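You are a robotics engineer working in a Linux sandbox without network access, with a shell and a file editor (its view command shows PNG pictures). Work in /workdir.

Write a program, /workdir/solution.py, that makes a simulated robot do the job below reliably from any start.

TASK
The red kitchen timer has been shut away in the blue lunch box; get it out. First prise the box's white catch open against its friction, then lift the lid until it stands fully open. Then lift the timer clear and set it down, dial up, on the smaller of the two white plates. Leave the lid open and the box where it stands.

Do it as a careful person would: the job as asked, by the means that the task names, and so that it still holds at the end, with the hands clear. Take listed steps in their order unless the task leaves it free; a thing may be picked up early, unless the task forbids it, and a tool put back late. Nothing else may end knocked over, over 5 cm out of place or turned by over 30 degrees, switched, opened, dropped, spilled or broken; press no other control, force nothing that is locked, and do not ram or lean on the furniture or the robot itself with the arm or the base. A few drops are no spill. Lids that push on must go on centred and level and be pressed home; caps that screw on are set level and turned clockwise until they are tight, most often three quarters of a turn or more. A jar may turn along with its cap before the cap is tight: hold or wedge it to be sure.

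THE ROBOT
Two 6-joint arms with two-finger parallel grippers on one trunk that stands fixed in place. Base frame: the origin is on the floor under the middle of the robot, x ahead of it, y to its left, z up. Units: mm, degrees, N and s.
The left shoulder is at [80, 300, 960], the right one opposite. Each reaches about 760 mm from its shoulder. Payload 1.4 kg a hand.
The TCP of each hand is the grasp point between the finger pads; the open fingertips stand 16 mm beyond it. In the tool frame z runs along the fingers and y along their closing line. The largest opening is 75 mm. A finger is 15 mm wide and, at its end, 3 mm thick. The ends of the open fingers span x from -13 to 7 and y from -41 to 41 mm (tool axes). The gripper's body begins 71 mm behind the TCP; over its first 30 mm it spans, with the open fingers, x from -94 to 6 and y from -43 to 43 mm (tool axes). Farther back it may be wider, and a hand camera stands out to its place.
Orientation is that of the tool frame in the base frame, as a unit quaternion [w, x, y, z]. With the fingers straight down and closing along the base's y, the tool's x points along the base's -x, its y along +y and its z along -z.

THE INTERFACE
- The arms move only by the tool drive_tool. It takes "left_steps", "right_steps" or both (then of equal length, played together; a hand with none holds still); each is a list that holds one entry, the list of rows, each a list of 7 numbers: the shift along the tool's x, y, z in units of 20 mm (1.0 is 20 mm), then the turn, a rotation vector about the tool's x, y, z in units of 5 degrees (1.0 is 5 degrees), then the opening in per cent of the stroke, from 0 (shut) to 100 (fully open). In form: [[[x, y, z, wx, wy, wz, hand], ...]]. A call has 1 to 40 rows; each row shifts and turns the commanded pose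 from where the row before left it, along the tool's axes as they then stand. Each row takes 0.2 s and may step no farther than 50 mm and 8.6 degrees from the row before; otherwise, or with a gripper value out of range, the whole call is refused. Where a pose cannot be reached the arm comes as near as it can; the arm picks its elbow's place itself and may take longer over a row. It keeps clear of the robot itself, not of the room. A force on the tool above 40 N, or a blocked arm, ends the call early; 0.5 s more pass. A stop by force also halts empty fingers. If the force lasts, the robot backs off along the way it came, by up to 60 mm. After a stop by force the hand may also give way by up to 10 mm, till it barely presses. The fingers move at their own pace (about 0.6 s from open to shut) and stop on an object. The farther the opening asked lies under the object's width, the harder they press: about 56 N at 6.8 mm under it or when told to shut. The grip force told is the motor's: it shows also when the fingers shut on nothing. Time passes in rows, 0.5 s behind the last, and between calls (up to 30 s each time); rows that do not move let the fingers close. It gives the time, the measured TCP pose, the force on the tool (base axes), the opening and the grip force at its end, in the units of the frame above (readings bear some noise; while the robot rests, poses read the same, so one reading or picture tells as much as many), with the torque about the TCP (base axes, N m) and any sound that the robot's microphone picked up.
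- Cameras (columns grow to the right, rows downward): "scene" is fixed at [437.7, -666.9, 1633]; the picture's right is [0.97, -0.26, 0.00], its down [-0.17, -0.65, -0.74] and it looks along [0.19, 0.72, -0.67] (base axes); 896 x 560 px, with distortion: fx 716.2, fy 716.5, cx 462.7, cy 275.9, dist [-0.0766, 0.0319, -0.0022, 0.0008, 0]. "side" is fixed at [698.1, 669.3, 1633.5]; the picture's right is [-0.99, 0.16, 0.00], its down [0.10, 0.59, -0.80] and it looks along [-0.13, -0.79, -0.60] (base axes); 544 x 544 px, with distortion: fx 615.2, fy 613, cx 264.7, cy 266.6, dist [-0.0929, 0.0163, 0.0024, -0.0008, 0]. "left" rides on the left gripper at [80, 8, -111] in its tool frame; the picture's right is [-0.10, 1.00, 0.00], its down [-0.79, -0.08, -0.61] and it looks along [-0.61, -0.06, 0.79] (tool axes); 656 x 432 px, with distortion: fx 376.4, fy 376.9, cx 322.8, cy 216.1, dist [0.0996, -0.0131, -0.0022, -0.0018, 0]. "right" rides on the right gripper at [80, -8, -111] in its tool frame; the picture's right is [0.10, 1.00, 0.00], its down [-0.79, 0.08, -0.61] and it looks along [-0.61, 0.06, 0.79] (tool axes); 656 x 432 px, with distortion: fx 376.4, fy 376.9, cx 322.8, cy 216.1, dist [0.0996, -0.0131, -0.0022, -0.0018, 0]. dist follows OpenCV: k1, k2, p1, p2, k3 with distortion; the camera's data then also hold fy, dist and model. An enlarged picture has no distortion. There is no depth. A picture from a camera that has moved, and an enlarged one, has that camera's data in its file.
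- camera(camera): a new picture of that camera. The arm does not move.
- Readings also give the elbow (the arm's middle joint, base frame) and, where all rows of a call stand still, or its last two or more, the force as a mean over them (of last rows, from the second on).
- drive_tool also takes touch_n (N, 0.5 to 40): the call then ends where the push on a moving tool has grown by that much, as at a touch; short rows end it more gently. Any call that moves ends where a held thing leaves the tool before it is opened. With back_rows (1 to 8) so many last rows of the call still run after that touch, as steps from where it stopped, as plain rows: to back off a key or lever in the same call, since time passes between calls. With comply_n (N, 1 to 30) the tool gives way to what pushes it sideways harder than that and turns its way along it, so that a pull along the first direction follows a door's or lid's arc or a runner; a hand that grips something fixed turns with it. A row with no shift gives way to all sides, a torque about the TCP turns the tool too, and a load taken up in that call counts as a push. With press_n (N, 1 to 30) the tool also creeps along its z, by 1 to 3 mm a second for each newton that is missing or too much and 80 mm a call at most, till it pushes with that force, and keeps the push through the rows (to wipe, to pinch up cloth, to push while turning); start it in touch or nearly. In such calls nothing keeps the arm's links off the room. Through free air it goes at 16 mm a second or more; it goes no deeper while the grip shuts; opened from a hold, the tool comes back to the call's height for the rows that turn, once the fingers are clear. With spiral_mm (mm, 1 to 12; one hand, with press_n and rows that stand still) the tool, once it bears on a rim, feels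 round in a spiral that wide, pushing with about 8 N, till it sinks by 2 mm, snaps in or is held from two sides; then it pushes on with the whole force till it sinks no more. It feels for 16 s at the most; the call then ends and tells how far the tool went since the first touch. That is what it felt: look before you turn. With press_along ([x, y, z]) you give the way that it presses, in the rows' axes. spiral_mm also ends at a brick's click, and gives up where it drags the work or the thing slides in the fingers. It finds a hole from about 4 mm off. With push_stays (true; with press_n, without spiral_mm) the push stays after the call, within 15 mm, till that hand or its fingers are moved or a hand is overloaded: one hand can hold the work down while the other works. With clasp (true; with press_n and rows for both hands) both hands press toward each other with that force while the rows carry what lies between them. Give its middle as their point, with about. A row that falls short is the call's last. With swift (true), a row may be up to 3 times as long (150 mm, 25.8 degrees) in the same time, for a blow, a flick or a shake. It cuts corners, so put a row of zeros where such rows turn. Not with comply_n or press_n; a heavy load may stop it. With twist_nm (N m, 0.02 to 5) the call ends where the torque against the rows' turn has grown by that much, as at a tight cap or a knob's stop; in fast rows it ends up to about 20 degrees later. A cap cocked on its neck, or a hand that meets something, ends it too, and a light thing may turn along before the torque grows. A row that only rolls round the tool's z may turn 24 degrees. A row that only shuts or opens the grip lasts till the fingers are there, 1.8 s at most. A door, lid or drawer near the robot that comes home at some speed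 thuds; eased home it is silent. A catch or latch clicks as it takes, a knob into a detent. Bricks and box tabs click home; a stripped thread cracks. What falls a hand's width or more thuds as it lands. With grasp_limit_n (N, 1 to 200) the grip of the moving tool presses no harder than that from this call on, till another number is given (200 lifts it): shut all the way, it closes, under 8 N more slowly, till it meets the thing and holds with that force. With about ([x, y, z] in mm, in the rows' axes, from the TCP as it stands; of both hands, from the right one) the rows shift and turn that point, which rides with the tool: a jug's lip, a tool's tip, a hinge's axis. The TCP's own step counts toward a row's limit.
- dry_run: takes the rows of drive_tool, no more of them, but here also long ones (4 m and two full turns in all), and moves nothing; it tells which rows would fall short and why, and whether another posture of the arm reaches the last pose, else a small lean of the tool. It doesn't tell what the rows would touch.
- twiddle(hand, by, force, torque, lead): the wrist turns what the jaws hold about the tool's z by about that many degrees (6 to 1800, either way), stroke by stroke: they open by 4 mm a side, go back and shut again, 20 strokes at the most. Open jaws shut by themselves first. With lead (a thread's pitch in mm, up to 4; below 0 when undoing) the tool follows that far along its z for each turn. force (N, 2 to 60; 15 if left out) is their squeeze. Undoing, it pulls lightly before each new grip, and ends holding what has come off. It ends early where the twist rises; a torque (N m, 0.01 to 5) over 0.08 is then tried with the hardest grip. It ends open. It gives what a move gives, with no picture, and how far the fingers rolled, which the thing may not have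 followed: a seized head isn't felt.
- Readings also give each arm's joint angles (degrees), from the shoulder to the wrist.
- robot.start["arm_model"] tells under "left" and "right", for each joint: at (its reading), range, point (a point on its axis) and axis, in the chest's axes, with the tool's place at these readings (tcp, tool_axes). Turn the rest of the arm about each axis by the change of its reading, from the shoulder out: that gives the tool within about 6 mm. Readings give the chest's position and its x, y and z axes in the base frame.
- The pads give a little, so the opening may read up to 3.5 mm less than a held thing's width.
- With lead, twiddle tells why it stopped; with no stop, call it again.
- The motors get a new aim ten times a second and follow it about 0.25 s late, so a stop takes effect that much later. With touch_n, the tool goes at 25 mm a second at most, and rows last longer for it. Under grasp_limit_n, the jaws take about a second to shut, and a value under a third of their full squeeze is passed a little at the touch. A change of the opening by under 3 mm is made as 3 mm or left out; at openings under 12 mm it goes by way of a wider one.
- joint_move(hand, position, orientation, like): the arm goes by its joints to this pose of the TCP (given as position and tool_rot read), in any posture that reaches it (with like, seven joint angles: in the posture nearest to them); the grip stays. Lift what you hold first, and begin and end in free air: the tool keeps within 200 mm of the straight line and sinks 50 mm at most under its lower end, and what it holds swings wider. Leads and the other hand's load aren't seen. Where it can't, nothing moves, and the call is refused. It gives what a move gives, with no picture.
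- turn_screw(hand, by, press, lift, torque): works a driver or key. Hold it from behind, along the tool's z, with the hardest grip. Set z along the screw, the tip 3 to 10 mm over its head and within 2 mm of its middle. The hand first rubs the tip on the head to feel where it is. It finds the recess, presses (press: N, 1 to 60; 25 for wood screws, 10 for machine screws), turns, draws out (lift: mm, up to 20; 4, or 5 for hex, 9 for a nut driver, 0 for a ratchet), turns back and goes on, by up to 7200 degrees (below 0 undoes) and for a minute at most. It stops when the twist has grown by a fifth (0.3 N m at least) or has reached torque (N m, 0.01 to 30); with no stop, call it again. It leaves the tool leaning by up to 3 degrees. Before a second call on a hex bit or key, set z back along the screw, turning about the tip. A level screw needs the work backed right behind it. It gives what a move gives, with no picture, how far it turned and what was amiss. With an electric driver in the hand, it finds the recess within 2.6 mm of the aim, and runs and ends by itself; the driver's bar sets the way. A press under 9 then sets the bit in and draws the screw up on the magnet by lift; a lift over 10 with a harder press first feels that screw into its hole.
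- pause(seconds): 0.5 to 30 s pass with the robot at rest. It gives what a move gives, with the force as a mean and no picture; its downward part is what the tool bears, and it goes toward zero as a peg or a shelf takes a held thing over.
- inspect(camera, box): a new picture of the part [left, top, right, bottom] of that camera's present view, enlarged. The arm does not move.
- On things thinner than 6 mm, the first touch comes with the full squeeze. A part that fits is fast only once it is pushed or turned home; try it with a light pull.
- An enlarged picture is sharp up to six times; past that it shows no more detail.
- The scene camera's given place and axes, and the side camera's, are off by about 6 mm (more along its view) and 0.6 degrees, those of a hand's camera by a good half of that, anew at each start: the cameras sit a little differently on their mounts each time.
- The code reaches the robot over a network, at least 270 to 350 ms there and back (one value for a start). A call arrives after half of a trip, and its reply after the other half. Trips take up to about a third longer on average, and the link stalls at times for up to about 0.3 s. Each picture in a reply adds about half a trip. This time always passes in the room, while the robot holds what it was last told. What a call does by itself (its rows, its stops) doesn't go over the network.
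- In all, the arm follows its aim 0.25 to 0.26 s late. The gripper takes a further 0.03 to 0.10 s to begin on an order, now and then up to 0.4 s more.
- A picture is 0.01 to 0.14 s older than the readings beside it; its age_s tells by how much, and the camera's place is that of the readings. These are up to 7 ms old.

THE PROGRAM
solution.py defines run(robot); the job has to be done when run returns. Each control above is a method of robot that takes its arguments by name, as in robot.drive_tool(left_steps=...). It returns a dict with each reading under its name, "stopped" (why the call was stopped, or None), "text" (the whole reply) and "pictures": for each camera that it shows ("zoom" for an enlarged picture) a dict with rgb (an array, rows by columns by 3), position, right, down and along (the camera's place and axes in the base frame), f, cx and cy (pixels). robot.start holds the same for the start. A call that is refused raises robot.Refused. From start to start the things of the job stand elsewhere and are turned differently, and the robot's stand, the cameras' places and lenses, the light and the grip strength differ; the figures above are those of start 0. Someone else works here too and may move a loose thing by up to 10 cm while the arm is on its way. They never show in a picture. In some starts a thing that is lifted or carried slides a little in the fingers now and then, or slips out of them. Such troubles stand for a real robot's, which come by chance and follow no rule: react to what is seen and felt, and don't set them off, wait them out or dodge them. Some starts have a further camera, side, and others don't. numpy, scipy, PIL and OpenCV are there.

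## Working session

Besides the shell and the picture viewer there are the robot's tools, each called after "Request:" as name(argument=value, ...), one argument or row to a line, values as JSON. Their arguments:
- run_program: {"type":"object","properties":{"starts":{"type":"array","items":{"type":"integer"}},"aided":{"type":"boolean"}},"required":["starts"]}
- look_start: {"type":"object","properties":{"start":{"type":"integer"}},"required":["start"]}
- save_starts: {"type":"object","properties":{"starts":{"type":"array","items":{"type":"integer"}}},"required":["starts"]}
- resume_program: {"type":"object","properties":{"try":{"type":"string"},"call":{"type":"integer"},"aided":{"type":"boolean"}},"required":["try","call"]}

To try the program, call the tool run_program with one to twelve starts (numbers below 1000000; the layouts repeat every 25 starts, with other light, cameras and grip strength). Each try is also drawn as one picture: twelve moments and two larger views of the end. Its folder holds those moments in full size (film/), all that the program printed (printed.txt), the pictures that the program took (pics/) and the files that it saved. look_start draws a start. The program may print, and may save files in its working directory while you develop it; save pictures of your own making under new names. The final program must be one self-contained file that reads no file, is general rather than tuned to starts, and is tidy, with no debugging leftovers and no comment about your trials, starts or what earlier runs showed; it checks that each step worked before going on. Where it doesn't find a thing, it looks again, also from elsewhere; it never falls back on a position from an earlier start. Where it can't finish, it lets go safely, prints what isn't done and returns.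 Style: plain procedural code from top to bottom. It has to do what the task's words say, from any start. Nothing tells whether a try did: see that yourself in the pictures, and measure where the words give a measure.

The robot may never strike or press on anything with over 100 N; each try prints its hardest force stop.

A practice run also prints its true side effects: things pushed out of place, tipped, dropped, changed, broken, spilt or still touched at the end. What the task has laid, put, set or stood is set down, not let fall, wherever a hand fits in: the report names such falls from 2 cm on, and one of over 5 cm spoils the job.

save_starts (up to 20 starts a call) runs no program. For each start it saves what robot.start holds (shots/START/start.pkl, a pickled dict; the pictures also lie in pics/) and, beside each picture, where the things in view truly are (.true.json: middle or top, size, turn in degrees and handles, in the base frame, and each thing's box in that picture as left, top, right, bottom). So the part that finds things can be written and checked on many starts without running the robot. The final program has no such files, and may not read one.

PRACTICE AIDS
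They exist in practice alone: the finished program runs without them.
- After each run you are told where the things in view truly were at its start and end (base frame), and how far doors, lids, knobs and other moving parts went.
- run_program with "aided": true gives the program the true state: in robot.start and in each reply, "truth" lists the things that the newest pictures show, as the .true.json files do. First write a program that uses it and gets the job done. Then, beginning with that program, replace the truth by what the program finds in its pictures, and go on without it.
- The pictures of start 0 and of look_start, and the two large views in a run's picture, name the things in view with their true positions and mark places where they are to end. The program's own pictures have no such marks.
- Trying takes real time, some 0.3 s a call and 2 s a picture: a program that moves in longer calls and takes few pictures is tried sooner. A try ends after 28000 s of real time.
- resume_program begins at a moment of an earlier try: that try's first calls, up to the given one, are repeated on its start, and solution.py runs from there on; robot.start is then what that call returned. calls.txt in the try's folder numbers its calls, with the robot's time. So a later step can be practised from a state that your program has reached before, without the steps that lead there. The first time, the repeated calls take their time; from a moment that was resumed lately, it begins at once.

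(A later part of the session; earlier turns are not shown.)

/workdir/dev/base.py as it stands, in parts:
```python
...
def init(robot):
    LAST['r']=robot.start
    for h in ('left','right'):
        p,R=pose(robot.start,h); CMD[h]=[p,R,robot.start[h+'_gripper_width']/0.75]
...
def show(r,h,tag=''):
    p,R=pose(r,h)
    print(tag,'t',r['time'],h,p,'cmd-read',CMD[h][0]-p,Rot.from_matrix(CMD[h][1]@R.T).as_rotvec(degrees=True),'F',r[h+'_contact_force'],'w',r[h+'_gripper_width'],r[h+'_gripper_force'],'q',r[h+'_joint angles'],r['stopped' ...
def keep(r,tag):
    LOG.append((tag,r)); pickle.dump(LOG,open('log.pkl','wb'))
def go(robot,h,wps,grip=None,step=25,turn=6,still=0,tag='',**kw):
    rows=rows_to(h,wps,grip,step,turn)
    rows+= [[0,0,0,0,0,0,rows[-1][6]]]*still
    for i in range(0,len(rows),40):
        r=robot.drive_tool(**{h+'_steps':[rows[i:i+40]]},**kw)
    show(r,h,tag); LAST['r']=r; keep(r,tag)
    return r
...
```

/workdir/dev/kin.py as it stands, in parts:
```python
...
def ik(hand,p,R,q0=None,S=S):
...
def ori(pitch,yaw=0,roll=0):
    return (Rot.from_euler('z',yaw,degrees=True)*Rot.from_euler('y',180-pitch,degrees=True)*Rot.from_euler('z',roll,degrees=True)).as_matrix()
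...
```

Request:
run_program(
  starts=[0],
  aided=true,
)

```text
start 0: the program ran to its end; ended at 14 s after 14 calls; force stops 0; side effects: none; picture: runs/002_start0/film.png
truly, at the start (base frame, mm): lunch box catch middle [594.0, -220.0, 944.0], turned to 0.0 degrees (shut 0.0, open 70.0); lunch box lid middle [667.0, -220.0, 967.0], turned to -0.0 degrees (shut 0.0, open 105.0); crumby side plate middle [671.0, 63.0, 910.0], turned 171.0 degrees; lunch box middle [670.0, -220.0, 921.0], turned -90.0 degrees; cutlery unit drawer middle [798.0, -180.0, 777.0], slid to 0.0 (shut 0.0, open 565.0)
truly, at the end (base frame, mm): lunch box catch middle [594.0, -220.0, 944.0], turned to 0.0 degrees (shut 0.0, open 70.0); lunch box lid middle [667.0, -220.0, 967.0], turned to -0.0 degrees (shut 0.0, open 105.0); crumby side plate middle [671.0, 63.0, 910.0], turned 171.0 degrees; lunch box middle [670.0, -220.0, 921.0], turned -90.0 degrees; used mug middle [835.0, -475.0, 947.0], turned 110.0 degrees; cutlery unit drawer middle [798.0, -180.0, 777.0], slid to 0.0 (shut 0.0, open 565.0)
truly, parts that move: lunch box catch turns from 0 (shut) to 70 (open) degrees: 0 at the start, 0 to 0 on the way, 0 at the end; lunch box lid turns from 0 (shut) to 105 (open) degrees: -0 at the start, -0 to -0 on the way, -0 at the end; cutlery unit drawer slides from 0 (shut) to 565 (open) mm: 0 at the start, 0 to 0 on the way, 0 at the end
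0, -220.0, 944.0], 'now': -0.0, 'shut_open': [0.0, 105.0]}, {'name': 'crumby side plate', 'centre': [671.0, 63.0, 910.0], 'size': [200.0, 197.0, 20.0], 'yaw': 171.0, 'tilt': 0, 'foot_top_z': [900.0, 920.0]}, {'name': 'lunch box', 'centre': [670.0, -220.0, 921.0], 'size': [210.0, 138.0, 43.0], 'yaw': -90.0, 'tilt': 0, 'foot_top_z': [900.0, 943.0]}, {'name': 'cutlery unit drawer', 'centre': [798.0, -180.0, 777.0], 'handles': [[512.0, -180.0, 796.0]], 'moves': 'slides', 'axis': [-1.0, 0.0, 0.0], 'now': 0.0, 'shut_open': [0.0, 565.0]}]
up t 3.4 right [ 400.  -300.5 1009.3] cmd-read [ 0.   0.5 40.7] [-0.2  0.8 -0.2] F [-3.5, 1.0, -1.9] w 75.0 0.1 q [-0.2, 25.6, 0.0, 66.3, 87.4, 89.8, -0.4] None []
time: 3.4
left_position: [396.3, 303.2, 886.6]
left_tool_rot: [-0.002, 0.0, 1.0, 0.004]
left_contact_force: [0.5, -0.5, 0.9]
left_moment: [-0.04, -0.04, 0.01]
left_gripper_width: 75.0
left_gripper_force: 0.1
left_joint angles: [-0.3, 26.6, 0.0, 93.0, 60.5, 90.4, -0.3]
left_elbow: [197.9, 300.9, 1196.1]
right_position: [400.0, -300.5, 1009.3]
right_tool_rot: [0.007, -0.002, 1.0, 0.002]
right_contact_force: [-3.5, 1.0, -1.9]
right_moment: [0.01, -0.05, -0.02]
right_gripper_width: 75.0
right_gripper_force: 0.1
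right_joint angles: [-0.2, 25.6, 0.0, 66.3, 87.4, 89.8, -0.4]
right_elbow: [194.0, -300.0, 1198.2]
right hand out of reach, approached as far as the arm can: row 6 (row 6: joint 4 at its end (1 is at the shoulder); short by 19.0 mm and 0.0 degrees)
right joints allow a turn about the tool's z of: [120.0, -120.0]
chest position: [0.1, 0.1, 959.9]
chest axes: [[1.0, 0.0, 0.0], [0.0, 1.0, 0.0], [0.0, 0.0, 1.0]]
a t 4.4 right [ 408.6 -296.1 1010.3] cmd-read [111.4  76.1  69.7] [-0.2 -8.3 -0.2] F [-4.9, 0.1, -3.0] w 75.0 0.0 q [0.5, 26.9, 0.0, 63.9, 87.5, 89.8, 0.3] None []
b t 5.9 right [ 419.9 -295.7  935.4] cmd-read [120.1  75.7  74.6] [-0.2 -9.3 -0. ] F [6.4, 0.0, 1.3] w 75.0 0.0 q [0.5, 19.5, 0.0, 91.0, 58.9, 89.9, 0.5] None []
c t 7.1 right [ 435.3 -294.9  911.7] cmd-read [124.7  74.9  78.3] [-0.3 -9.3 -0.2] F [5.1, -0.5, 0.8] w 75.0 0.1 q [0.7, 14.8, 0.0, 103.5, 41.0, 89.9, 0.6] None []
d t 8.4 right [ 429.5 -295.   882.9] cmd-read [130.5  75.   77.1] [-0.2 -9.5 -0.1] F [6.5, 0.6, -0.2] w 75.0 0.0 q [0.8, 8.3, 0.0, 121.1, 20.0, 90.2, 0.7] None []
taken
2.21 times; it has an f, cx and cy of its own
e t 12.8 right [ 431.4 -403.5  900.2] cmd-read [128.6  73.5  74.8] [ 0.2 -8.5 -0. ] F [-1.1, 0.9, 0.0] w 75.0 0.1 q [-22.5, 26.2, 0.0, 90.8, 59.2, 60.3, -69.4] None []
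```

```bash
cd /workdir/runs/002_start0; ls . pics; cat calls.txt; python3 -c "
import cv2,glob
fs=sorted(glob.glob('pics/*zoom*.png'))
print([(f,cv2.imread(f).shape) for f in fs])
"
```

```text
.:
calls.txt
film
film.png
log.pkl
pics
printed.txt
solution.py

pics:
000_left.json
000_left.png
000_right.json
000_right.png
000_scene.json
000_scene.png
000_side.json
000_side.png
001_zoom.json
001_zoom.png
002_zoom.json
002_zoom.png
003_zoom.json
003_zoom.png
010_right.json
010_right.png
011_zoom.json
011_zoom.png
014_right.json
014_right.png
015_scene.json
015_scene.png
016_side.json
016_side.png
1 0.2 s inspect
2 0.7 s inspect
3 1.2 s inspect
4 3.4 s drive_tool
5 4.4 s drive_tool
6 5.9 s drive_tool
7 7.1 s drive_tool
8 8.4 s drive_tool
9 8.7 s camera
10 9.2 s inspect
11 12.8 s drive_tool
12 13.2 s camera
13 13.7 s camera
14 14.2 s camera
[('pics/001_zoom.png', (563, 896, 3)), ('pics/002_zoom.png', (563, 896, 3)), ('pics/003_zoom.png', (544, 544, 3)), ('pics/011_zoom.png', (437, 656, 3))]
```

View /workdir/runs/002_start0/pics/001_zoom.png

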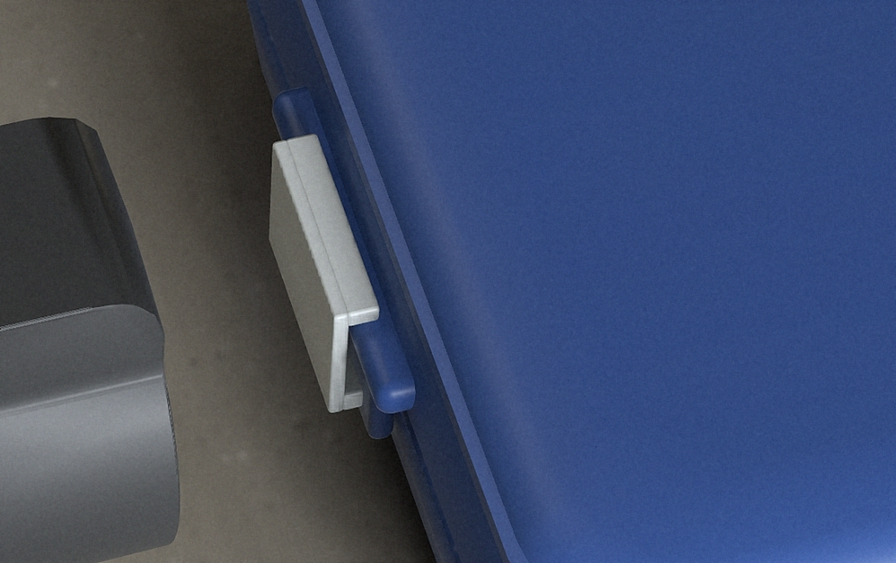

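View /workdir/runs/002_start0/pics/003_zoom.png

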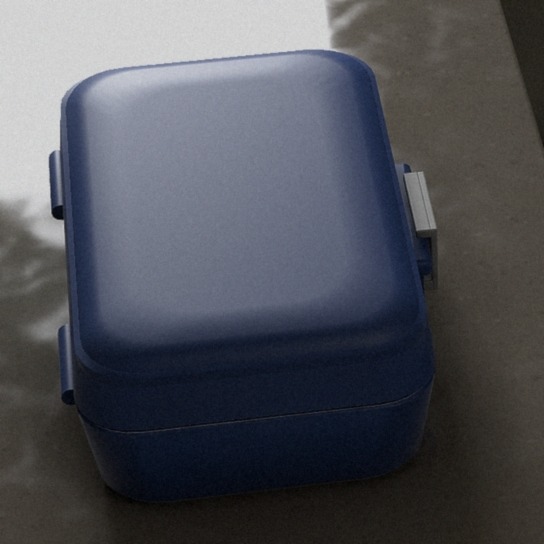

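View /workdir/runs/002_start0/film.png

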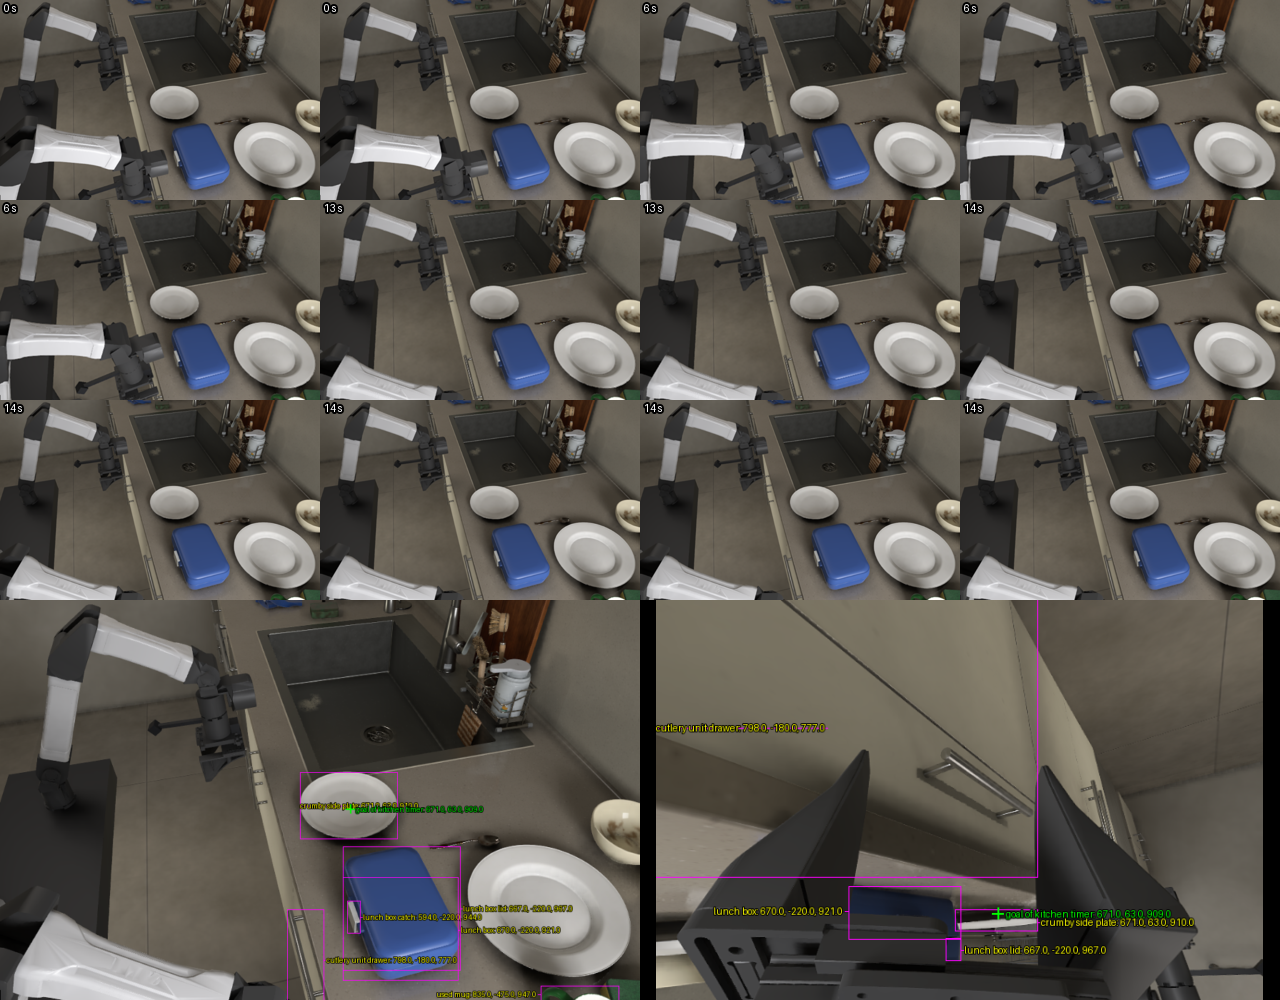

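```bash
cd /workdir && cat > dev/t.py <<'EOF'
from kin import *
np.set_printoptions(precision=1,suppress=True,linewidth=150)
for p,R in [((400,-300,990),ori(5)),((480,-220,1040),ori(20)),((520,-220,1080),ori(25)),((540,-220,1010),ori(20)),((560,-220,990),ori(30)),((560,-220,960),ori(40)),((540,-300,1000),ori(30)),((560,-330,975),ori(35,50)),((560,-320,1000),ori(35,40))]:
    print(p,ik('right',np.array(p),R))
for z in (950,1000,1050,1100,1150,1200):
    print(z,[ (x,[pitch for pitch in range(-10,130,5) if ik('right',np.array((x,-220,z)),ori(pitch))[1]<0.5][:1]) for x in (400,450,500,550,600,650,700,750)])
EOF
cd dev; python3 t.py; cd ..
cat dev/base.py > solution.py; cat >> solution.py <<'EOF'
def run(robot):
    init(robot)
    r=go(robot,'right',[((400,-300,980),ori(10)),((480,-220,1040),ori(25))],tag='up')
    r=robot.camera(camera='right'); keep(r,'cam')
    r=go(robot,'right',[((560,-220,1100),ori(40))],tag='a')
    r=robot.camera(camera='right'); keep(r,'cam')
    r=go(robot,'right',[((540,-220,1010),ori(25))],tag='b')
    r=robot.camera(camera='right'); keep(r,'cam')
    r=go(robot,'right',[((560,-220,960),ori(40))],tag='d')
    r=robot.camera(camera='right'); keep(r,'cam')
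    r=robot.camera(camera='scene'); keep(r,'cam')
    r=robot.inspect(camera='right',box=[220,100,440,300]); print(r['text']); keep(r,'cam')
    r=go(robot,'right',[((540,-300,1000),ori(30)),((560,-320,990),ori(35,40))],tag='e')
    r=robot.camera(camera='right'); keep(r,'cam')
    r=robot.camera(camera='scene'); keep(r,'cam')
    r=robot.camera(camera='side'); keep(r,'cam')
EOF
```

```text
(400, -300, 990) (array([-0. , 20.4,  0. , 77.5, 77.1, 90. , -0. ]), np.float64(2.0844259748603333e-13))
(480, -220, 1040) (array([11.2, 30.2,  0. , 51.9, 78.2, 93.8, 10.5]), np.float64(9.666659572958188e-14))
(520, -220, 1080) (array([10.5, 42.2,  0. , 23.5, 88. , 94.4,  9.5]), np.float64(7.614582521819303))
(540, -220, 1010) (array([ 9.8, 53. ,  0. , 19.2, 88. , 93.3,  9.2]), np.float64(0.2973927629697296))
(560, -220, 990) (array([10. , 36.7,  0. , 55.9, 57.8, 95. ,  8.7]), np.float64(5.1493428305827134e-14))
(560, -220, 960) (array([10.6, 26. ,  0. , 83.2, 31.2, 96.8,  8.2]), np.float64(4.102929909919543e-13))
(540, -300, 1000) (array([-0. , 29.2,  0. , 65.5, 55.3, 90. , -0. ]), np.float64(2.6889619275135154e-13))
(560, -330, 975) (array([ -9.3,  41.6,   0. ,  50.9,  67.7,  60.4, -54.1]), np.float64(4.314277729354748e-11))
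(560, -320, 1000) (array([ -7.3,  37.6,   0. ,  52.5,  64.4,  65.1, -41.6]), np.float64(1.3523751574303633e-13))
950 [(400, [-10]), (450, [0]), (500, [5]), (550, [15]), (600, [30]), (650, [40]), (700, [50]), (750, [60])]
1000 [(400, [0]), (450, [5]), (500, [15]), (550, [25]), (600, [35]), (650, [45]), (700, [55]), (750, [65])]
1050 [(400, [10]), (450, [15]), (500, [20]), (550, [30]), (600, [40]), (650, [50]), (700, [60]), (750, [70])]
1100 [(400, [20]), (450, [25]), (500, [30]), (550, [40]), (600, [50]), (650, [55]), (700, [65]), (750, [75])]
1150 [(400, [30]), (450, [35]), (500, [40]), (550, [50]), (600, [55]), (650, [65]), (700, [75]), (750, [85])]
1200 [(400, [40]), (450, [45]), (500, [50]), (550, [55]), (600, [65]), (650, [70]), (700, [80]), (750, [95])]
```

Request:
run_program(
  starts=[0],
  aided=true,
)

```text
start 0: the program ran to its end; ended at 15 s after 14 calls; force stops 0; side effects: none; picture: runs/003_start0/film.png
truly, at the start (base frame, mm): lunch box catch middle [594.0, -220.0, 944.0], turned to 0.0 degrees (shut 0.0, open 70.0); lunch box lid middle [667.0, -220.0, 967.0], turned to -0.0 degrees (shut 0.0, open 105.0); crumby side plate middle [671.0, 63.0, 910.0], turned 171.0 degrees; lunch box middle [670.0, -220.0, 921.0], turned -90.0 degrees; cutlery unit drawer middle [798.0, -180.0, 777.0], slid to 0.0 (shut 0.0, open 565.0)
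truly, at the end (base frame, mm): lunch box catch middle [594.0, -220.0, 944.0], turned to 0.0 degrees (shut 0.0, open 70.0); lunch box lid middle [667.0, -220.0, 967.0], turned to -0.0 degrees (shut 0.0, open 105.0); kitchen timer middle [670.0, -220.0, 921.0], turned -90.0 degrees; crumby side plate middle [671.0, 63.0, 910.0], turned 171.0 degrees; lunch box middle [670.0, -220.0, 921.0], turned -90.0 degrees; used mug middle [835.0, -475.0, 947.0], turned 110.0 degrees; cutlery unit drawer middle [798.0, -180.0, 777.0], slid to 0.0 (shut 0.0, open 565.0); greasy dinner plate middle [925.0, -270.0, 912.0], turned -90.0 degrees; used teaspoon middle [860.0, -90.0, 907.0], turned -10.0 degrees; sponge middle [965.0, -465.0, 916.0]
truly, parts that move: lunch box catch turns from 0 (shut) to 70 (open) degrees: 0 at the start, 0 to 0 on the way, 0 at the end; lunch box lid turns from 0 (shut) to 105 (open) degrees: -0 at the start, -0 to -0 on the way, -0 at the end; cutlery unit drawer slides from 0 (shut) to 565 (open) mm: 0 at the start, 0 to 0 on the way, 0 at the end
up t 2.7 right [ 480.1 -216.8 1043.8] cmd-read [-0.1 -3.2 -3.8] [-0.5  0.3  0. ] F [-7.4, -1.5, -5.3] w 75.0 0.1 q [11.9, 23.7, 0.0, 62.0, 69.4, 94.6, 10.9] None []
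a t 5.0 right [ 560.9 -217.4 1101.5] cmd-read [-0.9 -2.6 -1.5] [-0.4 -0.1 -0. ] F [7.2, 2.7, 4.9] w 75.0 0.0 q [10.8, 38.4, 0.0, 29.6, 72.5, 96.6, 8.5] None []
b t 7.2 right [ 541.4 -218.6 1018.2] cmd-read [-1.4 -1.4 -8.2] [ 0.   0.9 -0.2] F [7.1, 1.3, 5.5] w 75.0 0.1 q [10.3, 39.6, 0.0, 43.3, 71.6, 94.5, 9.1] None []
d t 9.1 right [ 563.1 -219.2  954.2] cmd-read [-3.1 -0.8  5.8] [-0.1 -0.8  0.1] F [7.1, 2.6, 1.4] w 75.0 0.0 q [10.5, 27.7, 0.0, 81.7, 32.0, 96.5, 8.3] None []
2.21 times; it has an f, cx and cy of its own
e t 13.6 right [ 559.4 -319.8  992.2] cmd-read [ 0.6 -0.2 -2.2] [0.2 0.6 0.5] F [1.5, 0.4, 1.0] w 75.0 0.1 q [-7.2, 35.9, 0.0, 57.3, 60.5, 65.5, -41.1] None []
```

```bash
cd /workdir/runs/003_start0; ls pics; python3 -c "
import cv2,glob,numpy as np
fs=[f for f in sorted(glob.glob('pics/*right.png')+glob.glob('pics/*zoom.png')) if '000' not in f]
print(fs)
ims=[cv2.resize(cv2.imread(f),(656,432))[::-1,::-1] for f in fs]
cv2.imwrite('/tmp/a.png',np.vstack([np.hstack(ims[k:k+2]) for k in (0,2,4)]))
fs=[f for f in sorted(glob.glob('pics/*scene.png')) if '000' not in f]
cv2.imwrite('/tmp/b.png',np.vstack([cv2.imread(f) for f in fs]))
"
```

```text
000_left.json
000_left.png
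000_right.json
000_right.png
000_scene.json
000_scene.png
000_side.json
000_side.png
002_right.json
002_right.png
005_right.json
005_right.png
007_right.json
007_right.png
009_right.json
009_right.png
010_scene.json
010_scene.png
011_zoom.json
011_zoom.png
013_right.json
013_right.png
014_scene.json
014_scene.png
015_side.json
015_side.png
['pics/002_right.png', 'pics/005_right.png', 'pics/007_right.png', 'pics/009_right.png', 'pics/011_zoom.png', 'pics/013_right.png']
```

View /tmp/a.png

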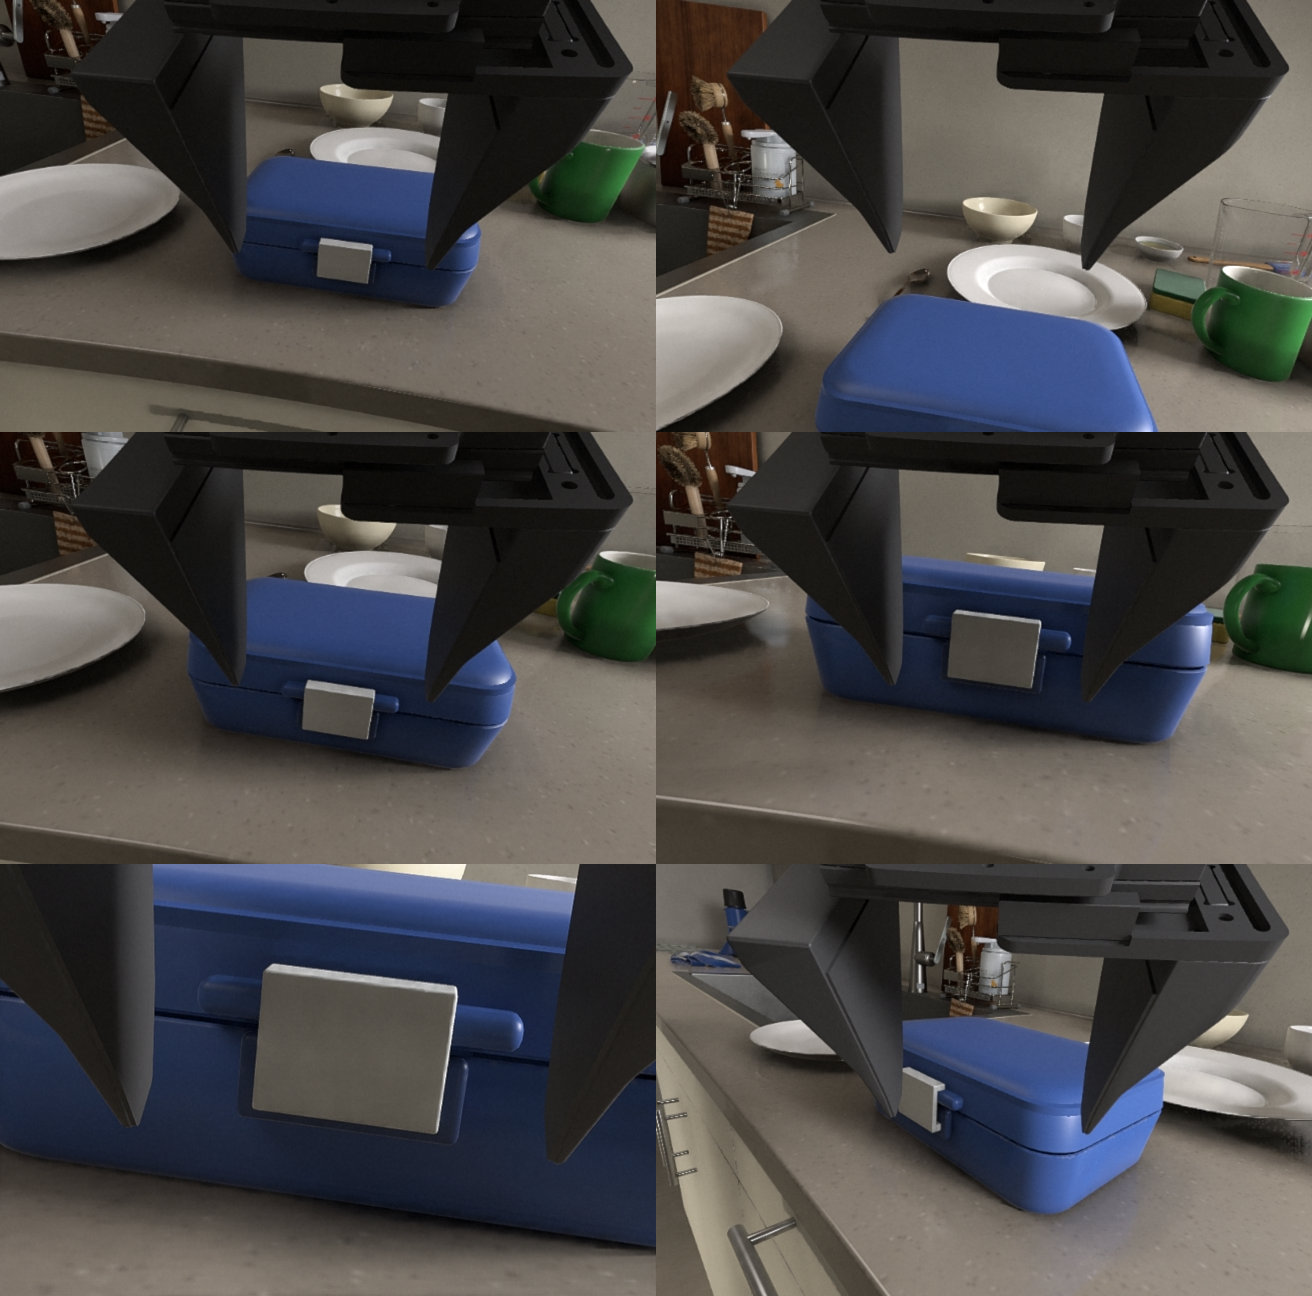

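View /tmp/b.png

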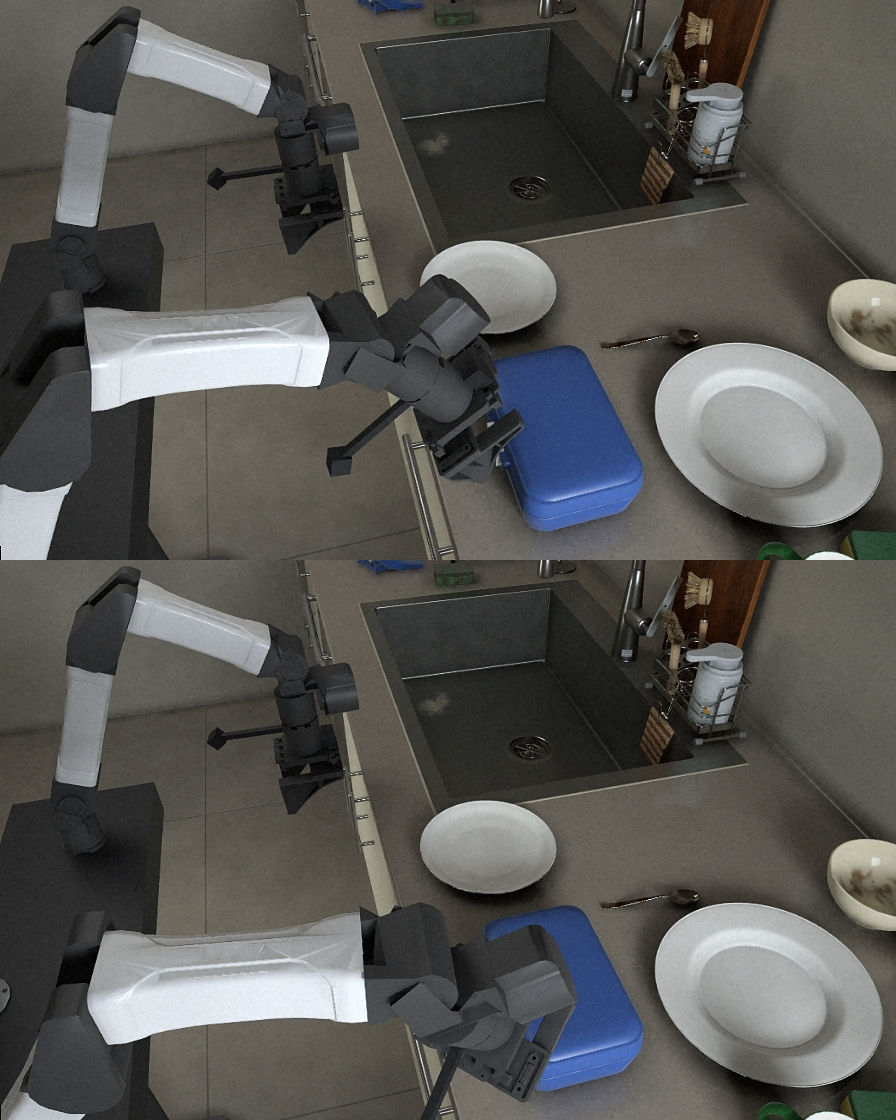

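```bash
cd /workdir/dev && cat > cam.py <<'EOF'
import numpy as np, cv2, json, pickle
from scipy.spatial.transform import Rotation as Rot
np.set_printoptions(precision=1,suppress=True,linewidth=170)
def load(path):
    c=json.load(open(path[:-4]+'.json')); c={k:(np.array(v) if isinstance(v,list) else v) for k,v in c.items()}
    c['rgb']=cv2.imread(path)[:,:,::-1].copy(); return c
def KD(c):
    return np.array([[c['f'],0,c['cx']],[0,c.get('fy',c['f']),c['cy']],[0,0,1.]]),np.array(c.get('dist',np.zeros(5)),float)
def Rc(c): return np.array([c['right'],c['down'],c['along']]).T
def rays(c,uv):
    K,D=KD(c); n=cv2.undistortPoints(np.array(uv,float).reshape(-1,1,2),K,D).reshape(-1,2)
    return np.c_[n,np.ones(len(n))]@Rc(c).T
def hit(c,uv,ax,val):
    d=rays(c,uv); return c['position']+d*((val-c['position'][ax])/d[:,ax])[:,None]
def proj(c,P):
    K,D=KD(c); Q=(np.array(P,float).reshape(-1,3)-c['position'])@Rc(c)
    return cv2.projectPoints(Q,np.zeros(3),np.zeros(3),K,D)[0].reshape(-1,2)
EOF
python3 -c "
from cam import *
c=load('../runs/002_start0/pics/001_zoom.png'); print({k:v for k,v in c.items() if k!='rgb'})
print(hit(c,[(272,142),(317,135),(378,308),(333,317)],2,958))
print(hit(c,[(277,92),(308,88),(385,400),(415,390)],2,953))
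c=load('../runs/003_start0/pics/011_zoom.png'); print({k:v for k,v in c.items() if k!='rgb'})
H,W=c['rgb'].shape[:2]
f=lambda p:[(W-1-x,(H-1)-(y-864)*H/432) for x,y in p]
print(hit(c,f([(265,972),(457,994),(440,1132),(252,1108)]),0,591))
print(hit(c,f([(198,992),(523,1030)]),0,596))
print(hit(c,f([(243,1035),(467,1060),(457,1143),(238,1113)]),0,598))
"
cat ../runs/003_start0/pics/009_right.json; ls ../runs/003_start0/film
```

```text
{'position': array([ 437.7, -666.9, 1633. ]), 'right': array([ 1. , -0.3,  0. ]), 'down': array([-0.2, -0.6, -0.7]), 'along': array([ 0.2,  0.7, -0.7]), 'f': 4400.6, 'cx': 124.1, 'cy': -764.9, 'age_s': 0.094}
[[ 590.5 -195.4  958. ]
 [ 599.1 -196.   958. ]
 [ 598.9 -235.1  958. ]
 [ 590.5 -234.9  958. ]]
[[ 595.8 -181.   953. ]
 [ 601.8 -181.7  953. ]
 [ 595.6 -250.7  953. ]
 [ 601.4 -250.   953. ]]
{'position': array([ 431.2, -227.6,  989.1]), 'right': array([-0.1,  1. , -0.1]), 'down': array([0.2, 0.1, 1. ]), 'along': array([ 1. ,  0.1, -0.2]), 'f': 830.5, 'cx': 312.1, 'cy': 253.0, 'age_s': 0.095}
[[ 591.  -201.5  964.9]
 [ 591.  -239.1  963.1]
 [ 591.  -238.2  934.6]
 [ 591.  -199.9  936.5]]
[[ 596.  -187.1  959. ]
 [ 596.  -253.2  955.9]]
[[ 598.  -196.3  950.2]
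 [ 598.  -242.8  948.3]
 [ 598.  -242.4  930. ]
 [ 598.  -195.7  932.9]]
{"position": [431.3, -227.6, 989.1], "right": [-0.0761, 0.9954, -0.0584], "down": [0.2253, 0.0742, 0.9715], "along": [0.9713, 0.0607, -0.2299], "f": 376.4, "cx": 322.8, "cy": 216.1, "fy": 376.9, "dist": [0.0996, -0.0131, -0.0022, -0.0018, 0], "model": "radial", "age_s": 0.072}00_0s.png
01_0s.png
02_5s.png
03_5s.png
04_5s.png
05_10s.png
06_10s.png
07_14s.png
08_14s.png
09_14s.png
10_15s.png
11_15s.png
```

```bash
cd /workdir && cat dev/base.py > solution.py; cat >> solution.py <<'EOF'
def run(robot):
    init(robot)
    r=go(robot,'right',[((400,-300,980),ori(10)),((480,-220,1000),ori(35)),((560,-220,960),ori(45))],tag='up')
    D=[]
    p=np.array([560,-220,960.])
    for ax in (2,0,1):
        for d in [2]*8+[-2]*14+[2]*6:
            p[ax]+=d
            r=go(robot,'right',[(p.copy(),ori(45))],tag=f'ax{ax} {d}')
            D.append((p.copy(),r['right_joint angles'],r['right_position'],r['right_contact_force']))
    r=robot.pause(seconds=3); show(r,'right','pause')
    r=robot.pause(seconds=10); show(r,'right','pause')
    pickle.dump(D,open('D.pkl','wb'))
EOF
```

```text
(no output)
```

Request:
run_program(
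  starts=[0],
  aided=true,
)

```text
start 0: the program ran to its end; ended at 104 s after 87 calls; force stops 0; side effects: none; picture: runs/004_start0/film.png
truly, at the start (base frame, mm): lunch box catch middle [594.0, -220.0, 944.0], turned to 0.0 degrees (shut 0.0, open 70.0); lunch box lid middle [667.0, -220.0, 967.0], turned to -0.0 degrees (shut 0.0, open 105.0); crumby side plate middle [671.0, 63.0, 910.0], turned 171.0 degrees; lunch box middle [670.0, -220.0, 921.0], turned -90.0 degrees; cutlery unit drawer middle [798.0, -180.0, 777.0], slid to 0.0 (shut 0.0, open 565.0)
truly, at the end (base frame, mm): lunch box catch middle [594.0, -220.0, 944.0], turned to 0.0 degrees (shut 0.0, open 70.0); lunch box lid middle [667.0, -220.0, 967.0], turned to -0.0 degrees (shut 0.0, open 105.0); kitchen timer middle [670.0, -220.0, 921.0], turned -90.0 degrees; crumby side plate middle [671.0, 63.0, 910.0], turned 171.0 degrees; lunch box middle [670.0, -220.0, 921.0], turned -90.0 degrees; cutlery unit drawer middle [798.0, -180.0, 777.0], slid to 0.0 (shut 0.0, open 565.0); used teaspoon middle [860.0, -90.0, 907.0], turned -10.0 degrees; greasy dinner plate middle [925.0, -270.0, 912.0], turned -90.0 degrees; used mug middle [835.0, -475.0, 947.0], turned 110.0 degrees
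truly, parts that move: lunch box catch turns from 0 (shut) to 70 (open) degrees: 0 at the start, 0 to 0 on the way, 0 at the end; lunch box lid turns from 0 (shut) to 105 (open) degrees: -0 at the start, -0 to -0 on the way, -0 at the end; cutlery unit drawer slides from 0 (shut) to 565 (open) mm: 0 at the start, 0 to 0 on the way, 0 at the end
6, 22.2, 98.3, 8.5] None []
ax1 -2 t 77.0 right [ 559.3 -218.8  960.4] cmd-read [ 0.7 -1.2 -0.4] [-0.1 -0.1  0.3] F [2.1, 0.3, 0.7] w 75.0 0.0 q [11.1, 22.4, 0.0, 91.0, 22.2, 98.0, 8.3] None []
ax1 -2 t 78.0 right [ 559.6 -220.7  959.8] cmd-read [ 0.4 -1.3  0.2] [-0.1 -0.1  0.3] F [2.6, 0.9, 0.3] w 75.0 0.0 q [10.9, 22.4, 0.0, 91.0, 22.2, 97.8, 8.1] None []
ax1 -2 t 79.0 right [ 559.1 -222.5  958.5] cmd-read [ 0.9 -1.5  1.5] [-0.1 -0.3  0.3] F [3.8, 0.6, 1.5] w 75.0 0.2 q [10.6, 22.4, 0.0, 91.2, 22.2, 97.6, 7.9] None []
ax1 -2 t 80.1 right [ 559.6 -225.1  958.5] cmd-read [ 0.4 -0.9  1.5] [-0.1 -0.3  0.2] F [2.4, 1.1, -0.6] w 75.0 0.1 q [10.3, 22.4, 0.0, 91.2, 22.2, 97.3, 7.6] None []
ax1 -2 t 81.1 right [ 559.4 -227.1  957.9] cmd-read [ 0.6 -0.9  2.1] [-0.1 -0.3  0.2] F [5.8, 1.4, 0.7] w 75.0 0.3 q [10.0, 22.4, 0.0, 91.3, 22.2, 97.2, 7.4] None []
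ax1 -2 t 82.1 right [ 558.7 -229.   956. ] cmd-read [ 1.3 -1.   4. ] [ 0.  -0.7  0.3] F [4.0, 1.5, 1.8] w 75.0 0.0 q [9.8, 22.4, 0.0, 91.6, 22.2, 97.0, 7.2] None []
ax1 -2 t 83.2 right [ 558.7 -230.8  955.7] cmd-read [ 1.3 -1.2  4.3] [ 0.  -0.8  0.3] F [-1.0, 1.4, -0.6] w 75.0 0.1 q [9.6, 22.4, 0.0, 91.6, 22.2, 96.9, 7.1] None []
ax1 2 t 84.2 right [ 558.6 -230.4  955.8] cmd-read [1.4 0.4 4.2] [ 0.  -0.7  0.3] F [0.7, 0.5, 0.8] w 75.0 0.1 q [9.6, 22.4, 0.0, 91.6, 22.1, 96.9, 7.1] None []
ax1 2 t 85.2 right [ 558.7 -228.9  956.2] cmd-read [1.3 0.9 3.8] [-0.  -0.7  0.1] F [2.0, 0.1, -0.8] w 75.0 0.1 q [9.8, 22.4, 0.0, 91.6, 22.1, 96.9, 7.1] None []
ax1 2 t 86.2 right [ 558.7 -227.2  956.1] cmd-read [1.3 1.2 3.9] [ 0.  -0.7 -0. ] F [1.2, 0.4, -0.1] w 75.0 0.1 q [10.0, 22.4, 0.0, 91.6, 22.1, 97.0, 7.2] None []
ax1 2 t 87.2 right [ 558.1 -224.3  956.1] cmd-read [1.9 0.3 3.9] [ 0.  -0.7 -0.1] F [-0.3, -0.4, -0.9] w 75.0 0.1 q [10.3, 22.4, 0.0, 91.6, 22.1, 97.1, 7.3] None []
ax1 2 t 88.3 right [ 557.7 -222.4  956.2] cmd-read [2.3 0.4 3.8] [-0.  -0.6 -0.3] F [0.6, -0.1, -0.9] w 75.0 0.0 q [10.6, 22.4, 0.0, 91.6, 22.1, 97.3, 7.5] None []
ax1 2 t 89.3 right [ 557.3 -220.4  956.4] cmd-read [2.7 0.4 3.6] [-0.  -0.6 -0.3] F [0.5, 0.4, -1.2] w 75.0 0.1 q [10.9, 22.4, 0.0, 91.6, 22.1, 97.4, 7.7] None []
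pause t 93.1 right [ 557.4 -220.2  956.6] cmd-read [2.6 0.2 3.4] [-0.  -0.6 -0.3] F [-0.4, 0.3, -0.4] w 75.0 0.0 q [10.9, 22.4, 0.0, 91.6, 22.1, 97.4, 7.7] None []
pause t 104.0 right [ 557.5 -219.9  956.9] cmd-read [ 2.5 -0.1  3.1] [-0.1 -0.4 -0.1] F [0.2, 0.2, -0.9] w 75.0 0.0 q [10.9, 22.4, 0.0, 91.6, 22.1, 97.5, 7.7] None []
```

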